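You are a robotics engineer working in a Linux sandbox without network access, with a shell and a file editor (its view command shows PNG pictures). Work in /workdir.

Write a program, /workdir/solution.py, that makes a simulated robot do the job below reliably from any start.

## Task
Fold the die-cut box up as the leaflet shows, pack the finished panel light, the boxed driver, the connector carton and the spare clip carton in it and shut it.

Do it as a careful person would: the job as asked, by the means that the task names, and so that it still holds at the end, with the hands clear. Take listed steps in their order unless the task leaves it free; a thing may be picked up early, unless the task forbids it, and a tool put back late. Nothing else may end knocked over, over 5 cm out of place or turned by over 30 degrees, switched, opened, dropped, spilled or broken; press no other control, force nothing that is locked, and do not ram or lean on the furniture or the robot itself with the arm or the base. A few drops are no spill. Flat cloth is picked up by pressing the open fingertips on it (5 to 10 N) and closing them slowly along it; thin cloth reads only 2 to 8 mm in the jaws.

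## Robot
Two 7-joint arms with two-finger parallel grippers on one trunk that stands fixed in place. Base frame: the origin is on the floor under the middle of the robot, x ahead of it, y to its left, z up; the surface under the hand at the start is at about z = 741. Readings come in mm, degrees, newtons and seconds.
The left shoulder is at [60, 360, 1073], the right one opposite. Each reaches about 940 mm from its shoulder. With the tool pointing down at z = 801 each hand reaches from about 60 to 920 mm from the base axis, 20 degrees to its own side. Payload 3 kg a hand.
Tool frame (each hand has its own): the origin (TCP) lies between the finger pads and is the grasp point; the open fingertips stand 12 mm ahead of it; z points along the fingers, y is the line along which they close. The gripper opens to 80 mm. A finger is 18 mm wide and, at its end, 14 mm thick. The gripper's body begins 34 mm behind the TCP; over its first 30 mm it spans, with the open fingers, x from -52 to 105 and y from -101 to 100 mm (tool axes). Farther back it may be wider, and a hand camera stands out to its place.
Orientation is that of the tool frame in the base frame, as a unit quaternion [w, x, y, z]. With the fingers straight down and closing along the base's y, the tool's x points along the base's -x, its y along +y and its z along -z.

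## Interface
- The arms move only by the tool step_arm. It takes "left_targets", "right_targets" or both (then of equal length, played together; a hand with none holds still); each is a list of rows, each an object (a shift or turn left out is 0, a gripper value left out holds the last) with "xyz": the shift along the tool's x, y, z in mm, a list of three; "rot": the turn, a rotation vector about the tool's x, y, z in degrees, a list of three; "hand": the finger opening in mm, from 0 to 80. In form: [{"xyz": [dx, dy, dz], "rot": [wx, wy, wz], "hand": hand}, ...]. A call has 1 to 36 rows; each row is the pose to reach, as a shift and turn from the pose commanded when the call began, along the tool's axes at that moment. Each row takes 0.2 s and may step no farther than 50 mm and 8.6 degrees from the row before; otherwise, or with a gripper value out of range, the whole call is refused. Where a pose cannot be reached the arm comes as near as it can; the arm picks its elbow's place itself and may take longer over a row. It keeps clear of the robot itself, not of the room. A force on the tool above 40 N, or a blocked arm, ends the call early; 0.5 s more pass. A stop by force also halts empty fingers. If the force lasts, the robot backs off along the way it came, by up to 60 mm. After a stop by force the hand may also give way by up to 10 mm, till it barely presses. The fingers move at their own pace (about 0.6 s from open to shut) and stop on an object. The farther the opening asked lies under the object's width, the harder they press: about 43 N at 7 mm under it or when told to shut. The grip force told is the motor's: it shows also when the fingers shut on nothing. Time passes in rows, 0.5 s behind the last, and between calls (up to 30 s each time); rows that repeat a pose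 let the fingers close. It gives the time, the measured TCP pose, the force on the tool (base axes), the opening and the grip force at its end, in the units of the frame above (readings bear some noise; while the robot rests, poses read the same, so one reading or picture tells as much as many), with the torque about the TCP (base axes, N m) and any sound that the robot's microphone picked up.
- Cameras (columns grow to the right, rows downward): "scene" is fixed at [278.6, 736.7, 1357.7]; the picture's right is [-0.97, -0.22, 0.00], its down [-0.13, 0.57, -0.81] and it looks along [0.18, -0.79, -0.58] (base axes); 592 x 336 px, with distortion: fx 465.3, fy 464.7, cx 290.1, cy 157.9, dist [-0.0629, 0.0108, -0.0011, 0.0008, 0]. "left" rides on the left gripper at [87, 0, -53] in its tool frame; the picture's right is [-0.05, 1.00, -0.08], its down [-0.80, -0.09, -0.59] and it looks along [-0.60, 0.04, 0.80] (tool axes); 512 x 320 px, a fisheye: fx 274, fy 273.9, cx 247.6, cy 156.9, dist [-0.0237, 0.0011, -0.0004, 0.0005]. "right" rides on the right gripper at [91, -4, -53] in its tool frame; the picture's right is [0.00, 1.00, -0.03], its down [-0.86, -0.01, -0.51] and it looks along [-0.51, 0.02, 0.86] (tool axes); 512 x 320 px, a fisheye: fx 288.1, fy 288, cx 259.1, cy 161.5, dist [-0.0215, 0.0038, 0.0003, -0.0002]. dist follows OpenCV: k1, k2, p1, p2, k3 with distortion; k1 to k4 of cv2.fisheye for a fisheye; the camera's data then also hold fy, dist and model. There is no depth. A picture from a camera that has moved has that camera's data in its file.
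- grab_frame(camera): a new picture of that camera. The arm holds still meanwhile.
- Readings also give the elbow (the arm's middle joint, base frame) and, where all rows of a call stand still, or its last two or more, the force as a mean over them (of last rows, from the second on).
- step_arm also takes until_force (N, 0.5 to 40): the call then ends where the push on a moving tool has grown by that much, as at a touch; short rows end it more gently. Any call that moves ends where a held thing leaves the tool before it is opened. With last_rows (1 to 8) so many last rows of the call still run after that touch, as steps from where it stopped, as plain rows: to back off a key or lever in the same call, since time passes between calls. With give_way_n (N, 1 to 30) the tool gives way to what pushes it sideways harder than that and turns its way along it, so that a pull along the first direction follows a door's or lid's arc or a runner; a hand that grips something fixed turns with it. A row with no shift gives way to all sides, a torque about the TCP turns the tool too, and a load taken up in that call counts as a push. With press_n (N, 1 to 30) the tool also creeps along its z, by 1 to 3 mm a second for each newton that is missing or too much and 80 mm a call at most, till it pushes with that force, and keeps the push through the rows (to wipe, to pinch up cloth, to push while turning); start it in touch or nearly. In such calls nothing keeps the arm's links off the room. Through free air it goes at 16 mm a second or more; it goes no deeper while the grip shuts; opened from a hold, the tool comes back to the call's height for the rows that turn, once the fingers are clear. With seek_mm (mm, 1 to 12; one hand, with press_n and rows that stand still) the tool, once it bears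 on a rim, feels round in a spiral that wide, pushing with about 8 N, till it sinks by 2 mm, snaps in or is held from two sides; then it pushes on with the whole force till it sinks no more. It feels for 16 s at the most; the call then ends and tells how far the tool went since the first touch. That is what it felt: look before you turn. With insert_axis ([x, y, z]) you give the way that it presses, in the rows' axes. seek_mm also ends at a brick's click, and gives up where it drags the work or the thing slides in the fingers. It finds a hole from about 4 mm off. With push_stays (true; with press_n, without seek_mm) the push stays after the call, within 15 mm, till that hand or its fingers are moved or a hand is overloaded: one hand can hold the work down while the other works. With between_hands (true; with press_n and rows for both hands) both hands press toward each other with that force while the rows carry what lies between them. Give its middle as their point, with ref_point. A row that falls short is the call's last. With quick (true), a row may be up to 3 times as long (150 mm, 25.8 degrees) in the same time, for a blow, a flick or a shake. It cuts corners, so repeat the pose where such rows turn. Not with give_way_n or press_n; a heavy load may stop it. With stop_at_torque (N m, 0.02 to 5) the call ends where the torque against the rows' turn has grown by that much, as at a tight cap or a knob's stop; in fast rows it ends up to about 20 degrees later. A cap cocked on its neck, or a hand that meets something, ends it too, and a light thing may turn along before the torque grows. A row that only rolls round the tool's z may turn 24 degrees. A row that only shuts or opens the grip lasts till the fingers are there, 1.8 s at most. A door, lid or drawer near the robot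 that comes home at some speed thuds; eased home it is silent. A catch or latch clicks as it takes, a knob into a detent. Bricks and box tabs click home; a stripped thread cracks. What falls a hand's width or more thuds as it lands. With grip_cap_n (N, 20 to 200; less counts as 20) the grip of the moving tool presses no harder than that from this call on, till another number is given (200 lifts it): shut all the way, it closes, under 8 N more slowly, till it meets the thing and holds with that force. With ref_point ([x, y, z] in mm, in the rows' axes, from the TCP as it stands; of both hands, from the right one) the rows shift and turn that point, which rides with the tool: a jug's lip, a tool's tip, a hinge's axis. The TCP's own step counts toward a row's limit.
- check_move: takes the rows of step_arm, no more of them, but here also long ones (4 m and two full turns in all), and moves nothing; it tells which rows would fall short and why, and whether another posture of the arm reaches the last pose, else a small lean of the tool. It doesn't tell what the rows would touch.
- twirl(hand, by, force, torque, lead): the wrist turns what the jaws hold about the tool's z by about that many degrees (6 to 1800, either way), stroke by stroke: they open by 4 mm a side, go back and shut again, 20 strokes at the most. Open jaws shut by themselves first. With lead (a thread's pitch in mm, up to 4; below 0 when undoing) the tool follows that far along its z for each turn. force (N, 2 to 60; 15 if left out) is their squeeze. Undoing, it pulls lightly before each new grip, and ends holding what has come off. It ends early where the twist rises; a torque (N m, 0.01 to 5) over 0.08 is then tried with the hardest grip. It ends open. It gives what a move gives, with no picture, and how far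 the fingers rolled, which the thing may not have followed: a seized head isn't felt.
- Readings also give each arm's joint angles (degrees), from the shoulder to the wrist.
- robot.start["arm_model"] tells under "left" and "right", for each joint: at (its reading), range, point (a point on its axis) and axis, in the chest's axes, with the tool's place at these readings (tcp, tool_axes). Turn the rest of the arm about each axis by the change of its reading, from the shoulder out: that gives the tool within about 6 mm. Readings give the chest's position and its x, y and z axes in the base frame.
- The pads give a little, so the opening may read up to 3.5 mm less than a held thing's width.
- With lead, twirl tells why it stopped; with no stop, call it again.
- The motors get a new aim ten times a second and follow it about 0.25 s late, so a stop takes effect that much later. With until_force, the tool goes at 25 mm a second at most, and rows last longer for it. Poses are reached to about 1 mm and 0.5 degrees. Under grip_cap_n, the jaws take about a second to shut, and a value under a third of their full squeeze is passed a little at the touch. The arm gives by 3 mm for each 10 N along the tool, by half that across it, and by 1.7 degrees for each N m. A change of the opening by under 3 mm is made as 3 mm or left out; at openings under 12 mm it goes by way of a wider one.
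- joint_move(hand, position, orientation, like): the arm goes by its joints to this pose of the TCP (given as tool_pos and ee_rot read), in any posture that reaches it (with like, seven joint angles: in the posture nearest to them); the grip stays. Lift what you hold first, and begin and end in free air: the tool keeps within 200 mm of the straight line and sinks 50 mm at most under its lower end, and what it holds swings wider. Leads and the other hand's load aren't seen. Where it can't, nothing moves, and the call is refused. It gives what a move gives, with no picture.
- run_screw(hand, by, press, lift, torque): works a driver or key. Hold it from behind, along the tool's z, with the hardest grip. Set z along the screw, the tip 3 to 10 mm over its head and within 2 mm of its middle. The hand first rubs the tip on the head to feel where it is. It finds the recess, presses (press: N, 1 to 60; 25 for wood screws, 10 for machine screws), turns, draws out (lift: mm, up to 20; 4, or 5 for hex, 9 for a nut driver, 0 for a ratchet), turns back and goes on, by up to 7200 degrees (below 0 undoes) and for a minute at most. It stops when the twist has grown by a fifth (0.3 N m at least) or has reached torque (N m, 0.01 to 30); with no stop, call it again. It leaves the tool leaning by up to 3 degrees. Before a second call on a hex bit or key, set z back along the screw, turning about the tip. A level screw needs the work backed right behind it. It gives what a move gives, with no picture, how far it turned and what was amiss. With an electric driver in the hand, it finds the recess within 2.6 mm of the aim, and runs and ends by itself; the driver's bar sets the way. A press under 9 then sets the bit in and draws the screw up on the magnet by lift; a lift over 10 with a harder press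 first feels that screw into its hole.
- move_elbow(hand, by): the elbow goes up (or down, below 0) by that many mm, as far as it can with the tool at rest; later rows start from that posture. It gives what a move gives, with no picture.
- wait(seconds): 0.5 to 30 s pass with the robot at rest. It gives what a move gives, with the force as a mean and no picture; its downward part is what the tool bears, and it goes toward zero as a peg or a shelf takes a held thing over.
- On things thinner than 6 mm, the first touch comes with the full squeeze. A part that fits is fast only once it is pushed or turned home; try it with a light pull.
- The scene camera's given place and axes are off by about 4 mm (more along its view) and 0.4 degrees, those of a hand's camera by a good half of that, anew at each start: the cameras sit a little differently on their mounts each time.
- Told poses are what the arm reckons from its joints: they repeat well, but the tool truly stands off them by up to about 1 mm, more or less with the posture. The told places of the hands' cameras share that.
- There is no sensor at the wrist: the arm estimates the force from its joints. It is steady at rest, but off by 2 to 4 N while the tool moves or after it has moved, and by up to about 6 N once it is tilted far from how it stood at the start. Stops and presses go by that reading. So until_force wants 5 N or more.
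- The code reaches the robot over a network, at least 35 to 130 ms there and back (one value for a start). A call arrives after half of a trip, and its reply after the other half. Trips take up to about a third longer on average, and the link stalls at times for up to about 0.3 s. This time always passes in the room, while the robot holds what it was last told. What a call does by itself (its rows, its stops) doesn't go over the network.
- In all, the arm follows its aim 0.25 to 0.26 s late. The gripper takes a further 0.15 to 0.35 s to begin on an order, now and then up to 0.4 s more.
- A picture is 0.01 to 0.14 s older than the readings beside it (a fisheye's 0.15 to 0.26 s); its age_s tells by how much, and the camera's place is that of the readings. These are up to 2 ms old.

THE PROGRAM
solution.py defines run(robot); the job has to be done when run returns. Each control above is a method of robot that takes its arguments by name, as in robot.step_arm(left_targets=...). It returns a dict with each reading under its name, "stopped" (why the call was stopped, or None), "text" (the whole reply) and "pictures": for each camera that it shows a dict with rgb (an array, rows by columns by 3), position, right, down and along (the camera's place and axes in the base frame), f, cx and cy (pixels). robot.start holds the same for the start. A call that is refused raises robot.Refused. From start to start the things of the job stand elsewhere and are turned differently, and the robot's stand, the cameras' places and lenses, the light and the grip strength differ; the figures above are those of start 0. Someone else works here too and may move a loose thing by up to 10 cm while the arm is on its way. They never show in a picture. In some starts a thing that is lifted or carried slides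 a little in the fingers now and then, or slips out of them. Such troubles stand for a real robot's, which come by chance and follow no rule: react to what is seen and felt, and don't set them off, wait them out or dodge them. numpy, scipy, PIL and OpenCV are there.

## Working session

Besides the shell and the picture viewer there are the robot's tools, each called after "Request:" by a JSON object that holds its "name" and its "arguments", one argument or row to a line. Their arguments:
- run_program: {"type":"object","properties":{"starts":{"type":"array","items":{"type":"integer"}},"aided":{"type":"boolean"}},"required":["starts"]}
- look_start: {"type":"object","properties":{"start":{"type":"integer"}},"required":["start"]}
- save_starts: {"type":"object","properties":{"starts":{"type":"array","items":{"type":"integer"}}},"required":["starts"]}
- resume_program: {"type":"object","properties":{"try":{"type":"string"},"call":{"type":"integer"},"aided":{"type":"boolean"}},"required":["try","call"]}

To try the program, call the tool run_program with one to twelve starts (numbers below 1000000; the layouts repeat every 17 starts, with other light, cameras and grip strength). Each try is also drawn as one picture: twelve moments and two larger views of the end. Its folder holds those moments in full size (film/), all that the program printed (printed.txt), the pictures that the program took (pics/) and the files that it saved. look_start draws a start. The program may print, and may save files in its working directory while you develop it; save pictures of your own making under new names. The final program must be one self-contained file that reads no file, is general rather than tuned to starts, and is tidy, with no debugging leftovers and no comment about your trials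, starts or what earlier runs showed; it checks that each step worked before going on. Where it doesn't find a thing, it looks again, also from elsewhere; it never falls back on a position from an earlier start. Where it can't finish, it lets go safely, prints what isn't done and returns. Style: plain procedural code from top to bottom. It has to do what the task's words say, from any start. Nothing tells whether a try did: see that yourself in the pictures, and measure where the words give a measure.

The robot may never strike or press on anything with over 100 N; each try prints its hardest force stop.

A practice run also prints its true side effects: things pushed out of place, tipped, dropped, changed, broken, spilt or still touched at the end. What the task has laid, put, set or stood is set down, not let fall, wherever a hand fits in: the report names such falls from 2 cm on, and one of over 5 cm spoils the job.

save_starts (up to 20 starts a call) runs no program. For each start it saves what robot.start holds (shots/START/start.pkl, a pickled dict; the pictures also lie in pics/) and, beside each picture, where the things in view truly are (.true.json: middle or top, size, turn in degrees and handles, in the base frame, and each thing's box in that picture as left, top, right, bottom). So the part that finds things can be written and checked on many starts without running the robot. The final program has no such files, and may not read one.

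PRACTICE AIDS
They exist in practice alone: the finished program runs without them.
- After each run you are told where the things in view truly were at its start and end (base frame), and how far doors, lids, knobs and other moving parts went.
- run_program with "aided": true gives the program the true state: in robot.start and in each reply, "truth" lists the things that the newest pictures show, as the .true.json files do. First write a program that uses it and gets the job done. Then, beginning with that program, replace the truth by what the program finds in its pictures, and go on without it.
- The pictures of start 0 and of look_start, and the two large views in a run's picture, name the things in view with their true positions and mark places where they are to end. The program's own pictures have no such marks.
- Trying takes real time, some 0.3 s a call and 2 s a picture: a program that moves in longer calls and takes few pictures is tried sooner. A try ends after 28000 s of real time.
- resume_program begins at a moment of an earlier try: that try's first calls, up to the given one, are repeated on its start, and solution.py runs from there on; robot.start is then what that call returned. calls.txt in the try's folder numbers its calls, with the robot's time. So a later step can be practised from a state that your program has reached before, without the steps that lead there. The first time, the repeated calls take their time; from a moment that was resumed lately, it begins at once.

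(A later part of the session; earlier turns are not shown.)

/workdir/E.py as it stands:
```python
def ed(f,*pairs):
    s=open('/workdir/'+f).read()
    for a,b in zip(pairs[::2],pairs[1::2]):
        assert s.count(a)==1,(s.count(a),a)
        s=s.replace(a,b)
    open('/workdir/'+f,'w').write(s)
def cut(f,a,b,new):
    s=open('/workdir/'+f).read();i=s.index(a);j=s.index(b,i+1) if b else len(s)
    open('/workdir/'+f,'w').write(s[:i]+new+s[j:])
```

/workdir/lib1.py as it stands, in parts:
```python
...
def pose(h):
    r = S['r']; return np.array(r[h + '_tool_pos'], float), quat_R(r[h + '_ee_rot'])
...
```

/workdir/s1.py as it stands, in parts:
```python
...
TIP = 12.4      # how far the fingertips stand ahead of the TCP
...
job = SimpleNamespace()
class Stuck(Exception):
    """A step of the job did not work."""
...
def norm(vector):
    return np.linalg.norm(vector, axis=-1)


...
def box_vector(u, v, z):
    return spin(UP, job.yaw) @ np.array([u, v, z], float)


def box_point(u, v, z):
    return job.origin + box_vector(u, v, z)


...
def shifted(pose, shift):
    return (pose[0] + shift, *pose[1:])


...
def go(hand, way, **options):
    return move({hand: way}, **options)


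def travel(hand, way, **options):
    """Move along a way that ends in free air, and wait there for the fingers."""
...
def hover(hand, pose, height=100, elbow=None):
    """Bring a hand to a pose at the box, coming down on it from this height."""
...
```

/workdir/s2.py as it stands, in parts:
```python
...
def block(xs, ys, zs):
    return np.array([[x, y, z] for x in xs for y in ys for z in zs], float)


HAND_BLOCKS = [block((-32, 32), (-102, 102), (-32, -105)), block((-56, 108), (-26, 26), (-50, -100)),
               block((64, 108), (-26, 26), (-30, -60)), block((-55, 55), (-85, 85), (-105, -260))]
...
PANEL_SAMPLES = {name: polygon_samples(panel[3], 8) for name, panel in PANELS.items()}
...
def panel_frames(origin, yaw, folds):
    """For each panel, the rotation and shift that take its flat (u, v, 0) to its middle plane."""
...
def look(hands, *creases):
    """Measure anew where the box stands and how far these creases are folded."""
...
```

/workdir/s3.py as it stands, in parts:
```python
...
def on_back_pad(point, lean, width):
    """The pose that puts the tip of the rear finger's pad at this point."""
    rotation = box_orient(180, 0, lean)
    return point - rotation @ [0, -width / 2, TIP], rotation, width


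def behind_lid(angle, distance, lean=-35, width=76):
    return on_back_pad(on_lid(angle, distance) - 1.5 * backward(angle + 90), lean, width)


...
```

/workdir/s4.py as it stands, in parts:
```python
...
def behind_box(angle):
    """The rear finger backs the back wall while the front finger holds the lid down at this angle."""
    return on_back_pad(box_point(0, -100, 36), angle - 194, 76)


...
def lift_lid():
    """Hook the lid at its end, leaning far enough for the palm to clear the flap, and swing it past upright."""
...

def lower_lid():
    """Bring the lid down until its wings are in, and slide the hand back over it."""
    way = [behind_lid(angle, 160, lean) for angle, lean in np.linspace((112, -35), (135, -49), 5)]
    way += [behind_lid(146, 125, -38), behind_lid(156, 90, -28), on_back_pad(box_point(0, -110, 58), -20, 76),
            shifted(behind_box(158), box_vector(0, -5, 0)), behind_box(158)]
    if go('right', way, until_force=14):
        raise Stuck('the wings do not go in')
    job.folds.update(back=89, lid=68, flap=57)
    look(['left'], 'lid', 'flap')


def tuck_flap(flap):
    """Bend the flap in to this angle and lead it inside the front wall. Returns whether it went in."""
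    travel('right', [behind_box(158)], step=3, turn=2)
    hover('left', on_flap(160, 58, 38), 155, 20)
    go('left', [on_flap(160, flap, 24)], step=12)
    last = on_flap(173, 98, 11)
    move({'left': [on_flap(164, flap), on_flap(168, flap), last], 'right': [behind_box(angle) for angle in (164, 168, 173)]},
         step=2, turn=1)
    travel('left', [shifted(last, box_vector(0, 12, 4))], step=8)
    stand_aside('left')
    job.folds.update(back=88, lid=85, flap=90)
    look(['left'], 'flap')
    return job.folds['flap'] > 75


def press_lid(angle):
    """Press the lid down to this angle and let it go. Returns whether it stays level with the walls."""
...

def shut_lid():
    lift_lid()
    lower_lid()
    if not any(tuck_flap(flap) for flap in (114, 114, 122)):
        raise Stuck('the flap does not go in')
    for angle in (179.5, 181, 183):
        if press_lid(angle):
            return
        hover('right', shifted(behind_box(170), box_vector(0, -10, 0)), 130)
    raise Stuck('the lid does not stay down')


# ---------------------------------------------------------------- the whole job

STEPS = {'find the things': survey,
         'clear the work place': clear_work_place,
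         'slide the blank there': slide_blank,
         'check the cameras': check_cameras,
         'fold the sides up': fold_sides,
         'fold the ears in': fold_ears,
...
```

```bash
cd /workdir && cat s3.py
```

```text
# ---------------------------------------------------------------- getting ready

ELBOW = {'left': 10, 'right': 38}
SHOULDER = np.array([60.0, -360.0])
SPANS = {'boxed driver': 0, 'connector carton': 1, 'spare clip carton': 1}   # how each is held for packing


def survey():
    """Look over the table and find the blank, the panel light and the cartons."""
    for shift in (0, -70, 60):
        views = []
        for x, lean, *places in ((440, 20, 230, -360), (570, 10, 380, -280), (690, 0, 180, -450)):
            for hand, y in zip(HANDS, places):
                travel(hand, [(np.array([x + shift, y + shift, 1080.0]), orient(180, lean), 80)])
            views += [take_view(hand) for hand in HANDS]
        job.origin, job.yaw, share = find_blank(views, 741)
        if share < 0.6:
            continue
        map_table(views)
        lamp = find_lamp(views[::2])
        if lamp is None:
            continue
        job.rack = lamp.middle
        job.cartons = {name: find_carton(name, views[1::2]) for name in CARTONS}
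        if all(job.cartons.values()):
            return
    raise Stuck('not everything was found')


def plan_places():
    """Where the box is to stand (x, y, yaw) at each stage: in reach, and clear of the rack and the leaflet."""
    def edge(y):
        return np.polyval(job.edge, y)
    y = min(-40, job.rack[1] - 310)
    job.side_place = np.array([np.clip(480, edge(y) + 125, edge(y) + 140), y, -9])
    y = min(0, job.rack[1] - 345)
    job.tray_place = np.array([np.clip(500, edge(y) + 125, edge(y) + 170), y, -6])
    y = min(90, job.rack[1] - 165)
    job.wing_place = np.array([max(edge(y - 260) + 146, edge(y) + 125, 450), y, -9])
    y = min(0, job.rack[1] - 300)
    job.pack_place = np.array([np.clip(500, edge(y) + 135, edge(y) + 180), y, 0])


def distance_to(mask):
    return ndimage.distance_transform_edt(~mask) * CELL


def at_place(field, points):
    cells = np.clip(np.round((points[..., :2] - GRID[0, 0]) / CELL), 0, np.subtract(field.shape, 1)).astype(int)
    return field[cells[..., 0], cells[..., 1]]


def room_around_blank():
    """How far each place of the table is from all that the blank will pass over."""
    path = [*np.linspace([*job.origin[:2], job.yaw], job.side_place, 5), job.tray_place, job.wing_place, job.pack_place]
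    return distance_to(np.any([covered_by_box(GRID, place, place[2]) for place in path], 0))


def grasp_clearance(name, pose):
    """How far the open hand stays from the leaflet and from the other cartons."""
    half = pose[2] / 2 + FINGER + 3
    hand = np.vstack([block((-9, 9), (-half, half), (TIP, 0)), block((-30, 30), np.arange(-100, 101, 25), (-34,)),
                      block((-52, 106), (-25, 25), (-50, -100))]) @ pose[1].T + pose[0]
    gaps = [norm(hand[:, None, :2] - job.leaflet).min(initial=100) + 10]
    for other in (job.cartons[other] for other in job.cartons if other != name):
        local = (hand - other.foot) @ spin(UP, other.yaw)
        gaps.append(norm(np.maximum(abs(local) - np.multiply(other.size, (0.5, 0.5, 1)), 0)).min())
    return min(gaps)


def choose_grasp(name, spans, leans):
    """The best grasp with the jaws along the carton's length (span 0) or width (span 1), or None."""
    carton = job.cartons[name]
    outward = carton.foot[:2] - SHOULDER
    options = []
    for span in spans:
        for turn in (90 * span + 90, 90 * span + 270):
            relative = (carton.yaw + turn - bearing(outward) - 85) % 360 + 85
            azimuth = relative + bearing(outward)
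            camera_far = np.cos(np.radians(relative)) > 0
            for lean in leans if relative < 378 and 100 < azimuth < 420 else ():
                toward = heading(azimuth + 180 * camera_far)
                pose = (carton.foot + max(20, carton.size[2] - 6) * UP, orient(azimuth, *toward * lean),
                        min(carton.size[span] + 20, 80))
                reach = norm(outward + 210 * np.sin(np.radians(lean)) * toward)
                clearance = grasp_clearance(name, pose)
                if reach < 772 and clearance > 4 and (camera_far or lean <= 20):
                    options.append((lean + pose[2] / 4 + abs(relative - 200) / 20 - 3 * min(clearance, 20), pose))
    return min(options, key=lambda option: option[0])[1] if options else None


def spot_carton(name):
    """Look at a carton from close by, and around for it if it is no longer there."""
    last = job.cartons[name].foot[:2]
    places = [last, last + [50, -40], job.aim['right'][0][:2], box_point(-40, -200, 0)[:2], box_point(-40, 0, 0)[:2]]
    places += [np.array([np.polyval(job.edge, y) + depth, y]) for y in (-350, -550) for depth in (120, 380)]
    for number, place in enumerate(places):
        for height in (300 if number else 180, 180, 200):
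            outward = place - [0.4 * height, 0] - SHOULDER
            eye = SHOULDER + outward / norm(outward) * np.clip(norm(outward), 300, 730)
            lean = 20 if norm(outward) < 280 else 0
            above = np.r_[eye, job.origin[2] + height], orient(180, lean), 80
            travel('right', [raised(job.aim['right'], 180), above])
            set_elbow('right', 0)
            views = [take_view('right')]
            carton = find_carton(name, views)
            if carton is None:
                break
            job.cartons[name], moved, place = carton, norm(carton.foot[:2] - place), carton.foot[:2]
            if height < 300 and moved < 25 and carton.share > 0.8:
                return
    raise Stuck(f'the {name} was not found')


def take_carton(name, grasp):
    """Pick a carton up. Returns whether it is in the fingers."""
    position, rotation, width = grasp
    travel('right', [raised(grasp, 150)])
    set_elbow('right', 0)
    travel('right', [shifted(grasp, 30 * UP)], step=20)
    if not feel('right', grasp, 0):
        held = set_fingers('right', 0, grip_cap_n=20)
        if held > 15 and abs(min(held + 21, 80) - width) < 4:
            return carry('right', [raised((position, rotation), 135)], 15)
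        set_fingers('right', width)
    travel('right', [raised(job.aim['right'], 135)], step=15)
    return False


def set_aside(name, room):
    """Put a carton on a free part of the table that is easy to reach."""
    for _ in range(4):
        spot_carton(name)
        carton, grasp = job.cartons[name], choose_grasp(name, (0, 1), (0, 20, 32, 44))
        if grasp is None:
            break
        reach = norm(GRID - SHOULDER)
        leaflet = np.zeros(room.shape, bool)
        leaflet[tuple(((job.leaflet - GRID[0, 0]) / CELL).astype(int).T)] = True
        margins = [room - 100, distance_to(~job.table) - 55, distance_to(leaflet) - 135, 740 - reach, reach - 330,
                   job.tray_place[1] - 200 - GRID[..., 1], np.full(room.shape, 10)]
        margins += [norm(GRID - other.foot[:2]) - 105 for other in job.cartons.values() if other is not carton]
        spot = GRID.reshape(-1, 2)[np.argmax(30 * np.min(margins, 0) - norm(GRID - carton.foot[:2]))]
        down = np.r_[spot, grasp[0][2]], grasp[1]
        if take_carton(name, grasp) and carry('right', [raised(down, 135), shifted(down, 18 * UP)], 20):
            feel('right', down, 8, 1)
            carton.foot[:2], placed = spot, holds_something('right')
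            set_fingers('right', grasp[2], grip_cap_n=200)
            travel('right', [raised(down, 120)], step=20)
            if placed:
                return
    raise Stuck(f'the {name} could not be moved')


def clear_work_place():
    stand_aside('right')
    touch_card('left', 10, 20, box_orient(180))
    job.origin[2] = job.aim['left'][0][2] - TIP - 3
    stand_aside('left')
    plan_places()
    room = room_around_blank()
    for name, carton in sorted(job.cartons.items(), key=lambda item: at_place(room, item[1].foot)):
        if at_place(room, carton.foot) < 90 or not choose_grasp(name, [SPANS[name]], [0]):
            set_aside(name, room)


def look_at_blank():
    for hand in HANDS:
        stand_aside(hand)
    origin, yaw, share = find_blank([take_view(hand) for hand in HANDS], job.origin[2])
    if share < 0.5:
        raise Stuck('the blank was not found')
    job.origin[:2], job.yaw = origin[:2], yaw


def slide_blank():
    """Slide the blank to the work place under both hands."""
    look_at_blank()
    for _ in range(8):
        touch_card('left', 10, 70, box_orient(180))
        touch_card('right', 60, -190, box_orient(180))
        job.origin[2] = np.mean([job.aim[hand][0][2] for hand in HANDS]) - TIP - 3
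        shift, turn = np.r_[job.side_place[:2] - job.origin[:2], 0], job.side_place[2] - job.yaw
        ways = {}
        for hand in HANDS:
            position, rotation = job.aim[hand]
            ways[hand] = [(position - depth * UP, rotation) for depth in (1, 2, 3)]
            for t in np.linspace(0, 1, 6):
                turned = spin(UP, turn * t)
                ways[hand].append((job.origin + shift * t + turned @ (position - job.origin) - 4 * UP, turned @ rotation))
        if not move(ways, step=8, turn=2):
            job.origin, job.yaw = job.origin + shift, job.yaw + turn
        for hand in HANDS:
            travel(hand, [raised(job.aim[hand], 105)])
        look_at_blank()
        if norm(job.side_place[:2] - job.origin[:2]) < 12 and abs(job.side_place[2] - job.yaw) < 3:
            return
    raise Stuck('the blank did not slide')


def check_cameras():
    """Find how each hand's camera truly sits, from views of the flat blank from three sides."""
    views = []
    for hand, v, azimuth in (('left', 60, 0), ('right', -110, 360)):
        views.append(take_view(hand))
        for pose in ((box_point(90, v, 235), box_orient(azimuth)), (box_point(-70, v, 210), box_orient(180, 10))):
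            travel(hand, [pose])
            views.append(take_view(hand))
        stand_aside(hand)

    def model(values, view):
        error = values[3:9] if view['hand'] == 'left' else values[9:]
        return box_outline(remounted(view, error), np.r_[values[:2], job.origin[2]], values[2], job.folds)
    values = fit_outline(views, model, np.r_[job.origin[:2], job.yaw, np.zeros(12)],
                         [10, 10, 2] + 2 * [2.5, 2.5, 2.5, 0.25, 0.25, 0.25], (6, 3, 2))
    job.origin[:2], job.yaw, job.mount = values[:2], values[2], {'left': values[3:9], 'right': values[9:]}


# ---------------------------------------------------------------- folding the tray

def end_name(s):
    return 'far' if s > 0 else 'near'


def overlook(hand, u, v, rotation, *creases):
    """Look down on the box with one hand while the other holds it."""
    travel(hand, [raised(job.aim[hand], 100), (box_point(u, v, 165), rotation, 80)])
    look([hand], *creases)


def lift_edge(hand, edge, out, radius, azimuth, load, rise, onward):
    """Raise a flat panel: push one finger's pad on its cut edge and carry the edge up by friction.

    The ways rise and onward are lists of (mm inward, height, opening, lean toward v).
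    Returns whether the edge came along.
    """
    out, corner = box_vector(*out, 0), box_point(*edge, 0)
    overhangs = table_depth(corner) < -18
    upright = spin(np.cross(UP, out), 10 if overhangs else 3) @ box_orient(azimuth)
    finger = np.sign(upright[:, 1] @ out)

    def at(inward, height, width=60, lean=0):
        rotation = spin(box_vector(-1, 0, 0), lean) @ upright
        return corner - out * inward + height * UP - rotation @ [0, finger * width / 2, TIP], rotation, width
    hover(hand, at(-6, 8), 90, ELBOW[hand])
    if feel(hand, at(-6, 0), 5):
        corner[2] += job.aim[hand][0][2] - at(0, 0)[0][2]
    elif overhangs:
        corner[2], load = corner[2] - 4, 4.5
    push = 4
    stopped = go(hand, [at(-6, -0.7), at(push, -0.7)], step=1.4)
    while not stopped and reading(hand, 'grasp_force') < load and reading(hand, 'ft_force') @ out < 25 and push < 25:
        push += min(4, 1.2 * (load + 0.6 - reading(hand, 'grasp_force')))
        stopped = go(hand, [at(push, -0.7)], step=1.4)
    arc = [at(push + radius - np.sqrt(radius ** 2 - z ** 2), z) for z in (0.5, *range(2, 23, 2), 25)]
    stopped = stopped or go(hand, arc + [at(push - 3 + x, z) for x, z in rise], step=4)
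    lifted = not stopped and reading(hand, 'grasp_force') > 1.2
    if not lifted or go(hand, [at(push - 4 + x, *rest) for x, *rest in onward], step=8):
        go(hand, [at(-6, 34)], step=10)
    return lifted


def overfold(hand, s, crease, width, rotation, tops):
    """Push a raised side or wing far over with the shut fingers, so that it springs back to upright."""
    def at(angle):
        cosine, sine = heading(angle)
        radius = width if angle < 90 else width - 13
        height = max(1.5 + radius * sine - 1.5 * cosine - (13 + 10 * cosine if angle < 90 else 0), 4)
        return box_point(crease[0] + s * (radius * cosine + 1.5 * sine + 9), crease[1], height + TIP), rotation, 0
    travel(hand, [raised(at(20), 90)])
    travel(hand, [at(20)], step=20)
    way = [at(angle) for angle in (35, 45, 55, 65)]
    for top in tops:
        angles = (*np.linspace(80, top - 15, 6), top - 11, top - 8, top - 5, top - 2, top)
        if go(hand, way + [at(angle) for angle in angles]):
            break
        way = [at(125), at(105)]
    go(hand, [at(125), at(105), at(80), at(65)])


def stand_up(panel, s, crease, width, load, rounds, enough):
    """Fold a side or wing (s = 1: the far one, -1: the near one) until it stands by itself."""
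    hand, holder = ('right', 'left')[::s]
    name, (u, v), rotation = f'{end_name(s)} {panel}', crease, box_orient(270 + 90 * s, 0, -14 * s)
    rise = [(14, 0.62 * width), (0.46 * width, 0.72 * width)]
    onward = [(0.67 * width, 0.75 * width, 44, -9 * s), (1.57 * width - 31, 0.78 * width, 28, -16 * s),
              (10, 0.67 * width, 24, -16 * s), (-5, width, 24, -16 * s)]
    hold_down(holder, -46 * s, v + 34 * s, box_orient(270 - 90 * s, -15 * s, 13 * s), 21, elbow=ELBOW[holder])
    for attempt in range(9):
        keep_holding()
        if job.folds[name] > 26:
            overfold(hand, s, (u * s, v - 13 * s), width, rotation, rounds.pop(0))
            job.folds[name] = 83
        elif lift_edge(hand, ((u + width) * s, v), (s, 0), width, 180 + 90 * s, min(load + 0.7 * attempt, 10), rise, onward):
            job.folds[name] = 40
        overlook(hand, 125 * s, v - 13 * s, rotation, name)
        if job.folds[name] > enough or not rounds:
            break
    if job.folds[name] < enough - 6:
        raise Stuck(f'the {name} does not stay up')
    for each in (hand, holder):
        stand_aside(each, max(230, SIDE[each] * v + 200))
    look(HANDS)


def fold_sides():
    for s in (-1, 1):
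        rounds = [np.linspace(147, 154, 6) + 2 * s, np.array([154, 156]) + 2 * s, np.array([157, 159]) + 2 * s]
        stand_up('side', s, (119.5, -10 * s), 53.3, 6.3, rounds, 78)


def pinch_side(v):
    hover('left', (box_point(-120 - 40 * heading(job.folds['near side'])[0], v, 43), box_orient(90), 28), elbow=10)
    if not 0.5 < set_fingers('left', 0, grip_cap_n=200) < 8:
        raise Stuck('the side wall was not gripped')


def let_side_go(aside=230):
    set_fingers('left', 28)
    travel('left', [raised(job.aim['left'], 105)])
    stand_aside('left', aside)


def shift_tray(place):
    """Slide the tray along the table by its near wall."""
    pinch_side(-40)
    job.origin[:2], job.yaw = place[:2], place[2]
    go('left', [(box_point(-120, -40, 43.5), box_orient(90))], step=12, turn=2)
    let_side_go()
    stand_aside('right')
    look(HANDS)


def fold_ear(s, t):
    """Grip an ear and turn it in, then pinch it flat against its side so that it stays square."""
    hand, side = 'left' if t > 0 else 'right', f'{end_name(s)} side'
    name = f"{end_name(s)} {'front' if t > 0 else 'back'} ear"
    upright = box_orient(180 - 90 * t)
    leaning = box_orient(180 - 90 * t, 3 * s)
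    crease = box_point(119.5 * s, 94.3 * t, 1.5) - 40 * leaning[:, 2]

    def turned(angle, width):
        turn = spin(-leaning[:, 2], angle * s * t)
        return crease + turn @ box_vector(0, 38 * t, 0), turn @ leaning, width

    def at(outer_pad, v, width):
        return box_point((outer_pad - width / 2) * s, v * t, 36), upright, width
    keep_holding()
    hover(hand, shifted(turned(0, 56), box_vector(6 * s, 0, 0)), 95, 5)
    go(hand, [turned(0, 30), turned(0, 5), turned(0, 5)])
    go(hand, [turned(angle, 5) for angle in (*np.linspace(0, 120, 18), *np.linspace(120, 60, 10))])
    go(hand, [turned(60, 30)] * 3 + [shifted(turned(60, 30), 45 * UP)])
    for least in (12, 9):
        hover(hand, at(140, 146, 50), 85)
        way = [at(140, 110, 50), at(136, 90, 50), at(128, 80, 50)]
        for width in (40, 30, 20, least):
            way += [opened(way[-1], width)] * 2 + [at(123.5, 68, width)]
        go(hand, way, step=12)
        go(hand, [opened(way[-1], 40)] * 2 + [at(123.5, 68, 40)] + [opened(at(123.5, 68, 40), 80)] * 2, step=12)
        go(hand, [at(128, 60, 80), at(120, 60, 80), at(120, 60, 80), at(134, 60, 80)], step=4)
        job.folds[name] = 88
        overlook(hand, 100 * s, 115 * t, upright, name, side)
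        if job.folds[name] > 80:
            return
    raise Stuck(f'the {name} does not stay in')


def fold_ears():
    shift_tray(job.tray_place)
    for t, holder, v in ((1, 'right', -170), (-1, 'left', 140)):
        hold_down(holder, 0, v, box_orient(180 + 90 * t), 15, elbow=8)
        fold_ear(1, t)
        fold_ear(-1, t)
        stand_aside(OTHER[holder])
        stand_aside(holder)
        look(HANDS)


def crease_front():
    """Stand the raised inner wall up, grip it and carry it round. Returns whether the front wall came along."""
    def pushing(wall, slope, width, gap=0):
        v, z = (99, 0) + 53 * heading(wall) + 58.3 * heading(slope)
        return box_point(0, v + gap - width / 2, z), box_orient(180), width

    def carrying(wall, width):
        return box_point(0, *((97.5, 45) + (55, 47) * heading(wall))), box_orient(180, 0, wall / 15), width
    wall, slope = job.folds['front'], job.folds['front'] + job.folds['ledge'] + 3
    gripped = wall + 0.6 * (100 - slope) * (wall > 10)
    hover('left', pushing(wall, slope, 50, 12))
    way = [pushing(*stage) for stage in np.linspace((wall, slope, 50), (gripped, 102, 16), 12)]
    go('left', way + way[-1:] * 2 + [shifted(way[-1], box_vector(0, 4, -13)), carrying(gripped, 16)], step=6)
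    came = (0.5 < set_fingers('left', 0, grip_cap_n=200) < 8
            and not go('left', [carrying(angle, 0) for angle in np.linspace(gripped, 91, 14)])
            and 0.5 < reading('left', 'grip_width') < 7)
    go('left', [carrying(angle, 0) for angle in np.linspace(90, 50, 6)] if came else [job.aim['left']])
    set_fingers('left', 40)
    go('left', [raised(job.aim['left'], 130)])
    job.folds.update(front=42 if came else 15, ledge=30)
    return came


def raise_front():
    for attempt in range(8):
        keep_holding()
        if job.folds['front'] + job.folds['ledge'] > 20:
            if crease_front():
                overlook('left', -40, 150, box_orient(180), 'ledge')
                return
        elif lift_edge('left', (0, 209), (0, 1), 80, 180, min(5.4 + 0.5 * attempt, 7.5), [(12, 35), (26, 47)],
                       [(42, 53), (52, 54), (30, 49), (10, 34), (-8, 34)]):
            job.folds.update(ledge=33, inner=3)
        overlook('left', -40, 150, box_orient(180), 'front', 'ledge')
    raise Stuck('the front wall did not fold')


def roll_front():
    """Roll the inner wall over the ears with one finger while the other backs the front wall."""
    def on_inner_wall(wall, slope, radius):
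        return ((97.5, 1.5) + 53 * heading(wall) + 7 * heading(wall + min(0.8 * (slope - wall), 90))
                + radius * heading(slope) + 1.5 * heading(slope - 90))

    def pushing(wall, slope, lean, width):
        rotation = box_orient(180, 0, lean)
        return box_point(0, *on_inner_wall(wall, slope, 44)) - rotation @ [0, -width / 2 - FINGER, TIP], rotation, width

    def backing(wall, slope, lean, slack=0):
        contact, outward = on_inner_wall(wall, slope, 28), heading(wall - 90)
        width = (((97.5, 1.5) - contact) @ outward + 1.5) / (heading(-lean) @ outward)
        return on_back_pad(box_point(0, *contact), lean, width + slack)
    keep_holding()
    hover('left', shifted(pushing(42, 72, 5, 30), box_vector(0, 22, 0)), 125)
    jammed = (go('left', [pushing(42, 72, 5, 30), pushing(60, 99, 14, 50), pushing(74, 125, 24, 60), pushing(77, 146, 34, 60)], step=10)
              or go('left', [backing(77, 158, 34, 20)] + [backing(77, 166, 34, slack) for slack in (18, 13, 8, 4, 0, 0)], step=4)
              or go('left', [backing(78, 178, 32), backing(90, 180, 26)], step=2)
              or go('left', [backing(91, 172, 26), backing(90, 184, 24)], step=2))
    if not jammed:
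        travel('right', [shifted(job.aim['right'], box_vector(0, -25, 60))], step=15)
        stand_aside('right')
        jammed = go('left', [backing(90, slope, np.interp(slope, (184, 240), (24, 0))) for slope in np.linspace(186, 245, 20)])
    if jammed:
        raise Stuck('the inner wall jammed')


def squeeze_front():
    """Squeeze the inner wall toward the front wall. Its tabs scrape on the floor, so it takes several goes."""
    go('left', [(box_point(0, 99.5 - width / 2, z), box_orient(180), width)
                for width, z in ((26, 42), (29, 37), (32, 32), (32, 29))], step=3)
    for _ in range(16):
        go('left', [(box_point(0, 90, 29.5), box_orient(180, 0, -10), 33)] * 4, turn=3)
        if set_fingers('left', 0, grip_cap_n=200) < 13.5:
            return
    raise Stuck('the inner wall does not come upright')


def lock_front():
    """Pinch both walls, and press and rock them until the tabs click into their slots."""
    job.heard = ''
    for newtons in (14, 18, 22, 25, 27):
        go('left', [(box_point(0, 94.5, 30), box_orient(180), 30)] * 4)
        set_fingers('left', 0, grip_cap_n=200)
        set_fingers('left', 0, grip_cap_n=20)
        position, upright = job.aim['left']
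        go('left', [(position, upright)] * 8 + [(position, box_orient(180, 0, -7))] * 3, turn=1, press_n=newtons)
        if job.heard.count('click') > 1:
            break
    eased = box_point(0, 94.5, 40), box_orient(180)
    travel('left', [eased] + [opened(eased, 40)] * 4 + [raised(eased, 115)], step=12)
    stand_aside('left')
    if job.heard.count('click') < 2:
        raise Stuck('the tabs did not click home')
    job.folds.update({name: 90 for name in PANELS if job.folds[name]})
    look(HANDS)


def fold_front():
    hold_down('right', 0, -38, box_orient(270, 0, -16), 21, elbow=30)
    raise_front()
    roll_front()
    squeeze_front()
    lock_front()


# ---------------------------------------------------------------- creasing the lid

AJAR = 13       # the angle at which the creased back wall holds the lid off the table


def backward(angle):
    """The direction of a panel behind the tray that has risen by this angle."""
    return box_vector(0, *heading(180 - angle))


def on_lid(angle, distance):
    """A point of the lid's middle line; up to 90 degrees the back wall turns with the lid."""
    return box_point(0, -97.5, 1.5) + 53 * backward(min(angle, 90)) + distance * backward(angle)


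def raise_back():
    """Crease the back wall by lifting the lid at its far wing."""
    def at(angle, width):
        grip = on_lid(angle, 117) + box_vector(117, 0, 0) + 30 * backward(angle + 90)
        return grip, box_orient(270, 0, angle - 18), width
    hover('right', at(0, 30), 110, 25)
    if not 0.5 < set_fingers('right', 0, grip_cap_n=200) < 8:
        raise Stuck('the wing was not gripped')
    go('right', [at(angle, 0) for angle in np.linspace(0, 64, 24)])
    go('right', [at(angle, 0) for angle in np.linspace(60, 20, 9)] + [at(20, 30)] * 4)
    travel('right', [shifted(at(20, 30), 60 * UP)], step=15)
    travel('right', [(box_point(-90, -300, 150), box_orient(180), 80)])
    job.folds['back'] = AJAR
    look(['right'], 'back')


def flap_grip(lid, flap, width, out=26):
    return on_lid(lid, 185.2) + out * backward(lid + flap), box_orient(180, 0, lid + flap - 90), width


def on_back_pad(point, lean, width):
    """The pose that puts the tip of the rear finger's pad at this point."""
    rotation = box_orient(180, 0, lean)
    return point - rotation @ [0, -width / 2, TIP], rotation, width


def behind_lid(angle, distance, lean=-35, width=76):
    return on_back_pad(on_lid(angle, distance) - 1.5 * backward(angle + 90), lean, width)


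def hook_under(angle, distance, lean):
    """Slip the rear finger's tip under the lid, up to this place. A lid that lies too low is raised first."""
    for attempt in range(3):
        if attempt or job.folds['back'] < angle + 1:
            raise_back()
        outside, under = behind_lid(angle, distance + 40, lean), behind_lid(angle, distance, lean)
        travel('right', [raised(job.aim['right'], 150), shifted(outside, 120 * UP)])
        set_elbow('right', 0)
        travel('right', [shifted(outside, 22 * UP)], step=15)
        if not go('right', [outside, under], until_force=6, step=3) or norm(job.aim['right'][0] - under[0]) < 5:
            return
        travel('right', [shifted(outside, 22 * UP), shifted(outside, 120 * UP)], step=15)
    raise Stuck('the finger did not get under the lid')


def fold_flap():
    """Lift the lid by the flap's end, grip the flap, and fold it over while letting the lid down."""
    hook_under(3.7, 217.5, -35)
    go('right', [behind_lid(angle, np.interp(angle, (4, 45), (217, 200)), np.interp(angle, (15, 45), (-35, -45)))
                 for angle in np.linspace(5, 45, 16)])
    go('right', [behind_lid(45, 200, -45, width) for width in (60, 44, 28, 12)] + [flap_grip(45, 0, 0)] * 4, step=8)
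    if not 0.5 < set_fingers('right', 0) < 8:
        raise Stuck('the flap was not gripped')
    stages = [*np.linspace((45, 0), (AJAR, 90), 24), *np.linspace((AJAR, 97), (AJAR, 118), 4)]
    stages += [*np.linspace((AJAR, 118), (AJAR, 60), 10)]
    if go('right', [flap_grip(*stage, 0) for stage in stages]) or reading('right', 'grip_width') < 0.5:
        raise Stuck('the flap did not fold')
    job.folds.update(back=AJAR, flap=60)


def crease_lid():
    """Fold the wings, the back wall and the flap. The right hand goes on holding the box by its flap."""
    shift_tray(job.wing_place)
    stand_aside('right', 460)
    for s in (-1, 1):
        stand_up('wing', s, (115, -262), 42.5, 8.5, [[167, 167], [167], [170], [172]], 88)
    shift_tray(job.pack_place)
    pinch_side(70)
    raise_back()
    fold_flap()
    let_side_go()
```

```bash
cd /workdir && cat dev.py B.py E.py off.py; cat S.sh L.sh
```

```text
# ================================================================ practice only
import pickle, traceback, zlib, base64, sys, time
DEV = SimpleNamespace(n=0, truth={}, states={}, looks=[], views=[], override=False, t0=time.time())
np.set_printoptions(suppress=True, precision=1, legacy='1.25')
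def log(*a):
    with open('log.txt', 'a') as f: f.write(' '.join(map(str, a)) + '\n')
def num(v, d=0):
    return ' '.join(f'{x:.{d}f}' for x in np.ravel(v))
class Proxy:
    def __init__(self, robot):
        self.r, self.Refused, self.start = robot, robot.Refused, robot.start
        if 'left_tool_pos' not in self.start: self.start = self.wait(seconds=0.5)
    def __getattr__(self, name):
        def call(**kw):
            DEV.n += 1
            try: r = getattr(self.r, name)(**kw)
            except self.Refused as e:
                log(f' #{DEV.n} REFUSED {name}', str(e)[:150]); raise
            if name == 'grab_frame':
                DEV.truth.update({t['name']: t for t in r.get('truth', [])}); DEV.rgb = r['pictures'][kw['camera']]['rgb']
            elif name != 'wait':
                DEV.truth = {}
            if name in ('step_arm', 'joint_move') and hasattr(job, 'origin'):
                f = sys._getframe(1)
                while f.f_code.co_name in ('move', 'go', 'travel', 'feel', 'set_fingers'): f = f.f_back
                Q = spin(UP, job.yaw)
                for h in HANDS:
                    if h + '_targets' in kw or kw.get('hand') == h:
                        p = np.array(r[h + '_tool_pos'])
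                        st = '' if not r['stopped'] else 'touch' if 'changed by' in r['stopped'] else 'STOP ' + r['stopped'][8:100]
                        log(f" #{DEV.n} {f.f_code.co_name[:9]} {h[0]} [{num(in_box(p), 1)}] e[{num((p - job.aim[h][0]) @ Q)}] F[{num(np.array(r[h + '_ft_force']) @ Q)}] w{r[h + '_grip_width']:.1f}/{r[h + '_grasp_force']:.1f}",
                            f"o[{num(np.array(r[OTHER[h] + '_ft_force']) @ Q)}]", st, '|', num(r[h + '_joint angles']))
                extra = [l for l in r['text'].split('\n') if not l.startswith(('left_', 'right_', 'time_s', 'chest', 'left joints allow', 'right joints allow', 'stopped in', 'stops so far'))]
                if extra and name == 'step_arm': log(f' #{DEV.n} TEXT', ' / '.join(extra).replace('hand out of reach, approached as far as the arm can', 'OOR')[:200])
            return r
        return call
def state():
    return pickle.dumps({k: v for k, v in vars(job).items() if k not in ('robot', 'reply')})
def true_box():
    T = DEV.truth
    if 'die-cut box' not in T: return None
    pts = [((0, 0), T['die-cut box']['centre'][:2])]
    back = T.get('die-cut box back wall', {}).get('now', 99)
    for n, p in (('front wall', (0, 97.5)), ('back wall', (0, -97.5)), ('left side', (119.5, 0)), ('right side', (-119.5, 0)), ('lid', (0, -150.5)), ('lid flap', (0, -335.7))):
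        if 'die-cut box ' + n in T and ('lid' not in n or abs(back) < 3): pts.append((p, T['die-cut box ' + n]['pivot'][:2]))
    a, b = (np.array(x) @ [1, 1j] for x in zip(*pts))
    yaw = (T['die-cut box']['yaw']) % 360 - 180
    r = np.sum((b - b.mean()) * np.conj(a - a.mean())) + 3000 * np.exp(1j * np.radians(yaw)); r /= abs(r)
    c = b.mean() - r * a.mean()
    return np.array([c.real, c.imag, T['die-cut box']['foot_top_z'][0]]), np.degrees(np.angle(r))
TRUE_NAME = {n: 'die-cut box ' + {'front': 'front wall', 'ledge': 'wall top', 'inner': 'inner wall', 'back': 'back wall', 'flap': 'lid flap'}.get(n, n.replace('far', 'left').replace('near', 'right').replace('wing', 'lid wing')) for n in PANELS}
def report(tag, creases=()):
    t = true_box()
    now = {n: DEV.truth[m]['now'] for n, m in TRUE_NAME.items() if m in DEV.truth}
    short = lambda n: ''.join(w[0] for w in n.split()) if ' ' in n else n[:3]
    txt = ' '.join(f"{short(n)}={now.get(n, np.nan):.0f}" + (f"({job.folds[n]:.0f})" if n in creases else '') for n in PANELS if n in creases or abs(now.get(n, 0)) > 1.5)
    err, over = '', ''
    if t:
        e = np.r_[(job.origin - t[0]) @ spin(UP, job.yaw), job.yaw - t[1]]; err = f'err[{num(e, 1)}]'
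        if DEV.override and hasattr(DEV, 'cal') and (norm(e[:2]) > 3 or abs(e[3]) > 1.2):
            job.origin[:2], job.yaw, over = t[0][:2], t[1], 'OVERRIDE'
    for n in creases:
        if DEV.override and n in now and abs(now[n] - job.folds[n]) > 5: job.folds[n], over = now[n], over + ' OVERANGLE'
    log(f'LOOK #{DEV.n} {tag} [{num(job.origin)} {job.yaw:.1f}]', err, txt, over)
def things(tag):
    for n, t in DEV.truth.items():
        if n in CARTONS or 'light' in n: log(f'  {tag} {n[:9]} [{num(in_box(np.array(t["centre"])))}] yaw {t["yaw"] - job.yaw:.0f} tilt {t["tilt"]}')
def keep(kind, args, before):
    DEV.looks.append(dict(kind=kind, n=DEV.n, args=args, state=zlib.compress(before), truth=dict(DEV.truth), views=DEV.views)); DEV.views = []
def wrap(name, after=None, mark=False):
    inner = globals()[name]
    def outer(*a, **k):
        before = state(); out = None
        if mark:
            DEV.states[DEV.n] = zlib.compress(before); log(f'== #{DEV.n} {name}', *[x for x in a if np.isscalar(x)], f"t={job.reply['time_s']:.0f} real={time.time() - DEV.t0:.0f}")
        try:
            out = inner(*a, **k); return out
        finally:
            if after: after(a, out, before)
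    globals()[name] = outer
def after_view(a, v, before):
    DEV.views.append(dict(v, rgb=cv2.imencode('.png', DEV.rgb)[1], free=cv2.imencode('.png', v['free'].astype(np.uint8))[1], truth=dict(DEV.truth)))
def after_look(a, out, before):
    keep('look', a, before); report(''.join(h[0] for h in a[0]) + f' {getattr(DEV, "share", 0):.2f}', a[1:])
def after_carton(a, c, before):
    keep('carton', a[:1], before); t = {k: t for v in DEV.looks[-1]['views'] for k, t in v['truth'].items()}
    DEV.seen = dict(getattr(DEV, 'seen', {}), **t); t = DEV.seen.get(a[0])
    log('FIND', a[0][:9], c and f'[{num(c.foot[:2])}] {c.yaw:.0f} h{c.size[2]} s{c.share:.2f}', c and t and f"err[{num(c.foot[:2] - t['centre'][:2], 1)} {(c.yaw - t['yaw'] + 90) % 180 - 90:.0f}]")
def after_lamp(a, c, before):
    t = {k: t for v in DEV.views for k, t in v['truth'].items()}; DEV.seen = t; t = t.get('finished panel light'); keep('lamp', (), before)
    log('FIND lamp', c and num(c.middle), c and t and f"err[{num(c.middle - t['centre'], 1)} {c.yaw - t['yaw']:.1f}]")
def after_cal(a, out, before):
    keep('cal', (), before); report('cal'); DEV.cal = 1; log('  mount', num(job.mount['left'], 2), '/', num(job.mount['right'], 2))
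def after_in_box(a, out, before):
    log('FIND lamp in box', out); things('true')
wrap('take_view', after_view); wrap('look', after_look); wrap('find_carton', after_carton); wrap('find_lamp', after_lamp)
wrap('fitting_share', lambda a, out, before: setattr(DEV, 'share', out or 0)); wrap('check_cameras', after_cal); wrap('find_lamp_in_box', after_in_box)
wrap('look_at_blank', lambda a, out, before: (keep('blank', (), before), report('blank')))
for _n in '''survey set_aside slide_blank check_cameras fold_sides stand_up crease_lid clear_work_place fold_ears fold_ear fold_front roll_front squeeze_front lock_front shift_tray fold_wing raise_back fold_flap
pack_lamp take_lamp lay_lamp pack_cartons pack_carton shut_lid lower_lid tuck_flap'''.split():
    if _n in globals(): wrap(_n, mark=True)
def rest(first='survey', last=None):
    names = [s.__name__ for s in STEPS.values()]
    for n in names[names.index(first):names.index(last) + 1 if last else None]: globals()[n]()
def run(robot):
    DEV.n = FIRST_CALL
    proxy = Proxy(robot)
    try:
        if STATE:
            vars(job).update(pickle.loads(zlib.decompress(base64.b64decode(STATE))), robot=proxy, reply=proxy.start); DEV.cal = 1
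        else: begin(proxy)
        exec(SCRIPT, globals())
        log('DONE')
    except Exception as e:
        log('FAIL', repr(e), ' < '.join(f'{f.name}:{f.lineno}' for f in traceback.extract_tb(e.__traceback__)[::-1] if f.name not in ('outer', 'run', '<module>')))
    pickle.dump((DEV.states, DEV.looks), open('dev.pkl', 'wb'))
    DEV.override = False
    for c in ('scene', 'left', 'right'): proxy.grab_frame(camera=c)
    report('end'); things('end')
def peek(tag='', cams=('scene',)):
    for c in cams: job.robot.grab_frame(camera=c)
    now = {n: DEV.truth[m]['now'] for n, m in TRUE_NAME.items() if m in DEV.truth}
    log('PEEK', tag, f"t={job.reply['time_s']:.0f}", ' '.join(f"{''.join(w[0] for w in n.split()) if ' ' in n else n}={a}" for n, a in now.items()))
def pause(s):
    job.reply = job.robot.wait(seconds=s)
def lidpeek(tag):
    for c in ('scene', 'left'): job.robot.grab_frame(camera=c)
    t = true_box(); now = {n: DEV.truth[m]['now'] for n, m in TRUE_NAME.items() if m in DEV.truth}
    log('PEEK', tag, t and f'tray[{num(in_box(t[0])[:2], 1)} {t[1] - job.yaw:.1f}]', [now.get(n) for n in ('back', 'lid', 'flap')])
def trace(name='finished panel light', cams=('scene',)):
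    inner = globals()['move']
    def outer(*a, **k):
        out = inner(*a, **k)
        for c in cams: job.robot.grab_frame(camera=c)
        t = DEV.truth.get(name)
        if t: log(f'   at [{num(in_box(np.array(t["centre"])))}] yaw {t["yaw"] - job.yaw:.0f} tilt {t["tilt"]}')
        return out
    globals()['move'] = outer
#!/usr/bin/env python3
# B.py 'script' [run_dir call]
import sys,pickle,base64
src=''.join(open(f'/workdir/s{k}.py').read() for k in (1,2,3,4))+open('/workdir/dev.py').read()
state,first=None,0
if len(sys.argv)>2:
    first=int(sys.argv[3]);state=base64.b64encode(pickle.load(open(f'/workdir/runs/{sys.argv[2]}/dev.pkl','rb'))[0][first])
src+=f'SCRIPT = {sys.argv[1]!r}\nSTATE = {state!r}\nFIRST_CALL = {first}\n'
compile(src,'solution.py','exec');open('/workdir/solution.py','w').write(src)
def ed(f,*pairs):
    s=open('/workdir/'+f).read()
    for a,b in zip(pairs[::2],pairs[1::2]):
        assert s.count(a)==1,(s.count(a),a)
        s=s.replace(a,b)
    open('/workdir/'+f,'w').write(s)
def cut(f,a,b,new):
    s=open('/workdir/'+f).read();i=s.index(a);j=s.index(b,i+1) if b else len(s)
    open('/workdir/'+f,'w').write(s[:i]+new+s[j:])
import pickle,zlib,sys,time,glob
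exec(''.join(open(f'/workdir/s{k}.py').read() for k in (1,2,3,4)))
_d=open('/workdir/dev.py').read()
exec(_d[:_d.index('def log')]+_d[_d.index('def num'):_d.index('class Proxy')]+_d[_d.index('def true_box'):_d.index('def report')])
def looks(run,kind='look'):
    for L in pickle.load(open(f'{run}/dev.pkl','rb'))[1]:
        if L['kind']!=kind: continue
        vars(job).update(pickle.loads(zlib.decompress(L['state'])));DEV.truth=L['truth']
        L['views']=[dict(v,rgb=cv2.GaussianBlur(cv2.imdecode(v['rgb'],1).astype(np.float32),(0,0),0.7),free=cv2.imdecode(v['free'],0).astype(np.float32)) for v in L['views']]
        yield L
def draw(v,outline=None,K=1.0):
    im=cv2.resize((v['rgb']*(0.6+0.4*v['free'][...,None])).astype(np.uint8)[...,::-1],None,fx=K,fy=K).copy()
    o=outline or box_outline(v,job.origin,job.yaw,job.folds)
    _,s,shown=edge_profiles(v,o,1.5)
    for p,k in zip(o[0][shown],s.max(1)[shown]): cv2.circle(im,tuple(np.round(p*K).astype(int)),1,(0,255,0) if k>0.08 else (0,0,255),-1)
    return im
def sheet(ims,cols):
    ims=ims+[ims[0]*0]*(-len(ims)%cols)
    cv2.imwrite('/workdir/v/a.png',np.vstack([np.hstack(ims[k:k+cols]) for k in range(0,len(ims),cols)]))
if __name__=='__main__':
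    ims=[]
    for a in sys.argv[1:]:
        r,ns=a.split(':');ns=list(map(int,ns.split(',')))
        for L in looks(glob.glob(f'runs/{r}*')[0]):
            if L['n'] in ns:
                fit_box(L['views'],L['args'][1:],8,0);ims+=[draw(v) for v in L['views']]
    sheet(ims,3)
#!/bin/bash
# S.sh run : one short block per start
for d in $(ls -d runs/$1* | sort -V); do echo "--- $d $(grep '^==' $d/log.txt | tail -1)"; grep -E "^FAIL|^DONE|STOP|REFUSED|TEXT" $d/log.txt | grep -v "held thing left\|heard: click" | sed -e 's/ |.*//' -e 's/the force on the tool passed its limit at//' -e 's/(the read.*//' | cut -c1-170 | tail -${2:-6}; done
#!/bin/bash
# L.sh run_glob : summary ; L.sh run_glob from to [cols] : calls
for d in runs/$1*; do echo "--- $d"
if [ -z "$2" ]; then grep -E "^[A-Z=]|^  |STOP|TEXT|REFUSED" $d/log.txt | sed -e 's/ |.*//' | cut -c1-150
else awk -v a=$2 -v b=$3 'match($0,/#[0-9]+/){n=substr($0,RSTART+1,RLENGTH-1)+0} n>=a&&n<=b' $d/log.txt | { if [ -z "$4" ]; then sed -e 's/ |.*//'; else cat; fi; } | sed -e 's/-0\([] ]\)/0\1/g' | cut -c1-170; fi; done
```

```bash
cd /workdir && ls runs | tail -8; ./L.sh 090 640 760 | cut -c1-150 | head -120
```

```text
086_start51
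086_start53
086_start54
086_start56
087_start42
088_start42
089_start42
090_start8
--- runs/090_start8
 #640 hook_unde r [0.0 -355.3 102.8] e[0 0 0] F[3 0 3] w76.0/0.1 o[2 1 -1] 
 #641 hook_unde r [-0.3 -315.8 75.7] e[0 0 1] F[1 -1 2] w76.0/0.1 o[1 2 -1] 
 #642 lift_lid r [0.1 -14.6 236.3] e[0 0 1] F[2 -1 4] w76.0/0.7 o[2 2 -1] 
 #643 let_side_ l [-119.0 70.3 43.1] e[0 0 0] F[1 1 -1] w27.7/0.0 o[2 -1 4] 
 #644 let_side_ l [-119.6 70.2 105.4] e[-1 0 0] F[1 0 -1] w27.7/0.0 o[1 0 3] 
 #645 stand_asi l [-119.4 135.1 125.0] e[0 0 0] F[0 1 0] w27.7/0.0 o[2 -1 3] 
 #646 stand_asi l [-120.3 155.1 205.2] e[-1 0 0] F[0 2 -1] w27.7/0.1 o[1 -1 2] 
 #647 stand_asi l [30.4 230.2 235.3] e[0 0 0] F[0 1 0] w80.0/0.1 o[2 0 2] 
== #647 lower_lid t=1271 real=1669
 #648 lower_lid r [-0.6 -76.2 69.2] e[-1 0 1] F[3 -1 4] w76.0/0.3 o[1 1 -1] 
LOOK #650 l 0.96 [560 6 744 1.0] err[1.4 -0.4 0.5 0.2] led=84 bac=90 lid=64(67) fla=nan(48) fs=89 fw=88 fbe=90 ns=90 nw=88 nbe=92 
 #651 <module> r [-0.0 -68.1 61.9] e[0 1 1] F[3 0 5] w76.0/0.0 o[1 1 0] 
LOOK #653 l 0.94 [559 8 744 1.1] err[1.0 0.0 0.5 -0.0] inn=96 bac=90 lid=83 fla=nan(88) fs=89 fw=88 fbe=90 ns=90 nw=88 nbe=92 
== #653 tuck_flap 114 t=1288 real=1705
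 #654 tuck_flap r [-0.1 -75.9 69.1] e[0 1 1] F[3 1 2] w76.0/0.2 o[1 1 -1] 
 #655 hover l [0.5 119.2 155.5] e[0 0 0] F[2 2 1] w0.0/24.7 o[3 1 2] 
 #656 hover l [-0.1 118.8 104.6] e[0 0 -1] F[1 0 0] w0.0/24.3 o[3 0 2] 
 #657 tuck_flap l [0.7 91.5 105.3] e[1 3 2] F[1 8 2] w0.0/24.5 o[3 -5 2] 
 #658 tuck_flap l [0.2 100.2 75.6] e[0 1 0] F[1 2 0] w0.0/23.7 o[3 -1 1] 
 #658 tuck_flap r [-0.7 -69.3 60.9] e[-1 0 0] F[3 -1 1] w76.0/0.3 o[1 2 0] 
 #659 tuck_flap l [-0.1 111.8 79.8] e[0 0 0] F[1 2 -1] w0.0/24.5 o[3 -1 2] 
 #660 stand_asi l [-0.1 135.8 124.6] e[0 1 0] F[0 1 0] w0.0/23.8 o[3 -1 1] 
 #661 stand_asi l [-0.8 154.9 204.9] e[-1 0 0] F[1 1 -1] w0.0/23.8 o[3 -1 2] 
 #662 stand_asi l [29.9 229.8 236.0] e[0 0 1] F[1 0 0] w80.0/0.1 o[2 -1 2] 
LOOK #664 l 0.94 [558 7 744 1.0] err[0.3 0.2 0.5 0.2] inn=96 bac=90 lid=84 fla=nan(80) fs=89 fw=88 fbe=90 ns=90 nw=88 nbe=90 
TUCK True
 #665 press_lid r [-0.5 -68.5 60.3] e[0 0 0] F[2 0 2] w76.0/0.0 o[1 1 0] 
 #666 press_lid r [-0.1 -89.7 71.3] e[0 0 0] F[3 2 1] w76.0/0.3 o[1 1 0] 
 #667 stand_asi r [-0.7 -134.8 125.3] e[-1 0 0] F[1 0 2] w76.0/0.1 o[2 1 -1] 
 #668 stand_asi r [-0.5 -154.6 204.6] e[0 0 0] F[2 1 1] w76.0/0.1 o[2 0 0] 
 #669 stand_asi r [30.8 -230.2 234.9] e[1 0 0] F[1 1 0] w80.0/0.1 o[1 0 -1] 
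LOOK #673 lr 0.87 [559 7 744 1.1] err[1.8 0.0 0.5 0.2] fro=90 led=84 inn=96 bac=52 lid=52(-2) fla=44 fw=88 ffe=90 fbe=88 nw=88 
PRESS False
 #674 hover r [3.0 -81.0 140.0] e[3 -1 10] F[1 -7 19] w76.4/1.2 o[1 0 -1] 
 #675 hover r [5.3 -79.8 138.0] e[5 0 75] F[4 -2 6] w76.0/0.6 o[1 1 -1] STOP in row 2 (right hand): the force on the tool passed its limit at 48 N (th
FAIL Stuck('the right hand met something') travel:149 < hover:263
LOOK #678 end [559 7 744 1.1] err[-1.4 -29.6 0.5 -0.6] led=84 inn=96 bac=62 lid=61 fla=45 fs=89 fw=88 fbe=97 ns=90 nw=88 nbe=96 
  end finished  [27 22 20] yaw -179 tilt 180
  end boxed dri [-85 -24 14] yaw -88 tilt 0
  end connector [-85 84 12] yaw 1 tilt 0
  end spare cli [-85 40 12] yaw 1 tilt 0
```

```bash
cd /workdir && cat > /tmp/e.py <<'EOF'
from E import *
cut('s4.py','def lower_lid():','def tuck_flap','''def closing_way():
    """The right hand's way from behind the upright lid until its wings are in, and back over it."""
    way = [behind_lid(angle, 160, lean) for angle, lean in np.linspace((112, -35), (135, -49), 5)]
    return way + [behind_lid(146, 125, -38), behind_lid(156, 90, -28), on_back_pad(box_point(0, -110, 58), -20, 76),
                  shifted(behind_box(158), box_vector(0, -5, 0)), behind_box(158)]


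def lower_lid():
    if go('right', closing_way(), until_force=14):
        raise Stuck('the wings do not go in')
    job.folds.update(back=89, lid=68, flap=57)
    look(['left'], 'lid', 'flap')


''')
ed('s4.py',"    travel('right', [behind_box(158)], step=3, turn=2)\n","",
"return job.folds['flap'] > 75","return job.folds['flap'] > 93")
cut('s4.py','def shut_lid():','# ------','''def shut_lid():
    lift_lid()
    for flap in (114, 118, 122):
        lower_lid()
        if tuck_flap(flap):
            break
        travel('right', closing_way()[::-1], step=6)
    else:
        raise Stuck('the flap does not go in')
    for angle in (179.5, 181, 183):
        if press_lid(angle):
            return
        if job.folds['lid'] < 78:
            break
        hover('right', shifted(behind_box(170), box_vector(0, -10, 0)), 130)
    raise Stuck('the lid does not stay down')


''')
ed('s3.py','''    """How far the open hand stays from the leaflet and from the other cartons."""''','''    """How far the open hand stays from the leaflet, the other cartons and the box's raised panels."""''',
'''(0.5, 0.5, 1)), 0)).min())
    return min(gaps)''','''(0.5, 0.5, 1)), 0)).min())
    card = np.vstack([PANEL_SAMPLES[panel][:, 0] @ rotation[:, :2].T + shift
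                      for panel, (rotation, shift) in panel_frames(job.origin, job.yaw, job.folds).items()])
    card = (card[card[:, 2] > job.origin[2] + 6] - pose[0]) @ pose[1]
    for part in [block((-11, 11), (-half - 5, half + 5), (TIP, -34))] + HAND_BLOCKS:
        gaps.append(norm(card - np.clip(card, part.min(0), part.max(0))).min(initial=100) - 4)
    return min(gaps)''')
EOF
PYTHONPATH=. python3 /tmp/e.py
./B.py "lift_lid(); lower_lid(); go('right',[behind_box(173)],step=2,turn=1); job.folds.update(back=88, lid=85, flap=90); look(['left'],'flap'); travel('right', closing_way()[::-1], step=6); lidpeek('re'); lower_lid(); log('TUCK',tuck_flap(118)); log('PRESS',press_lid(179.5))" 077_start8 628
```

```text
(no output)
```

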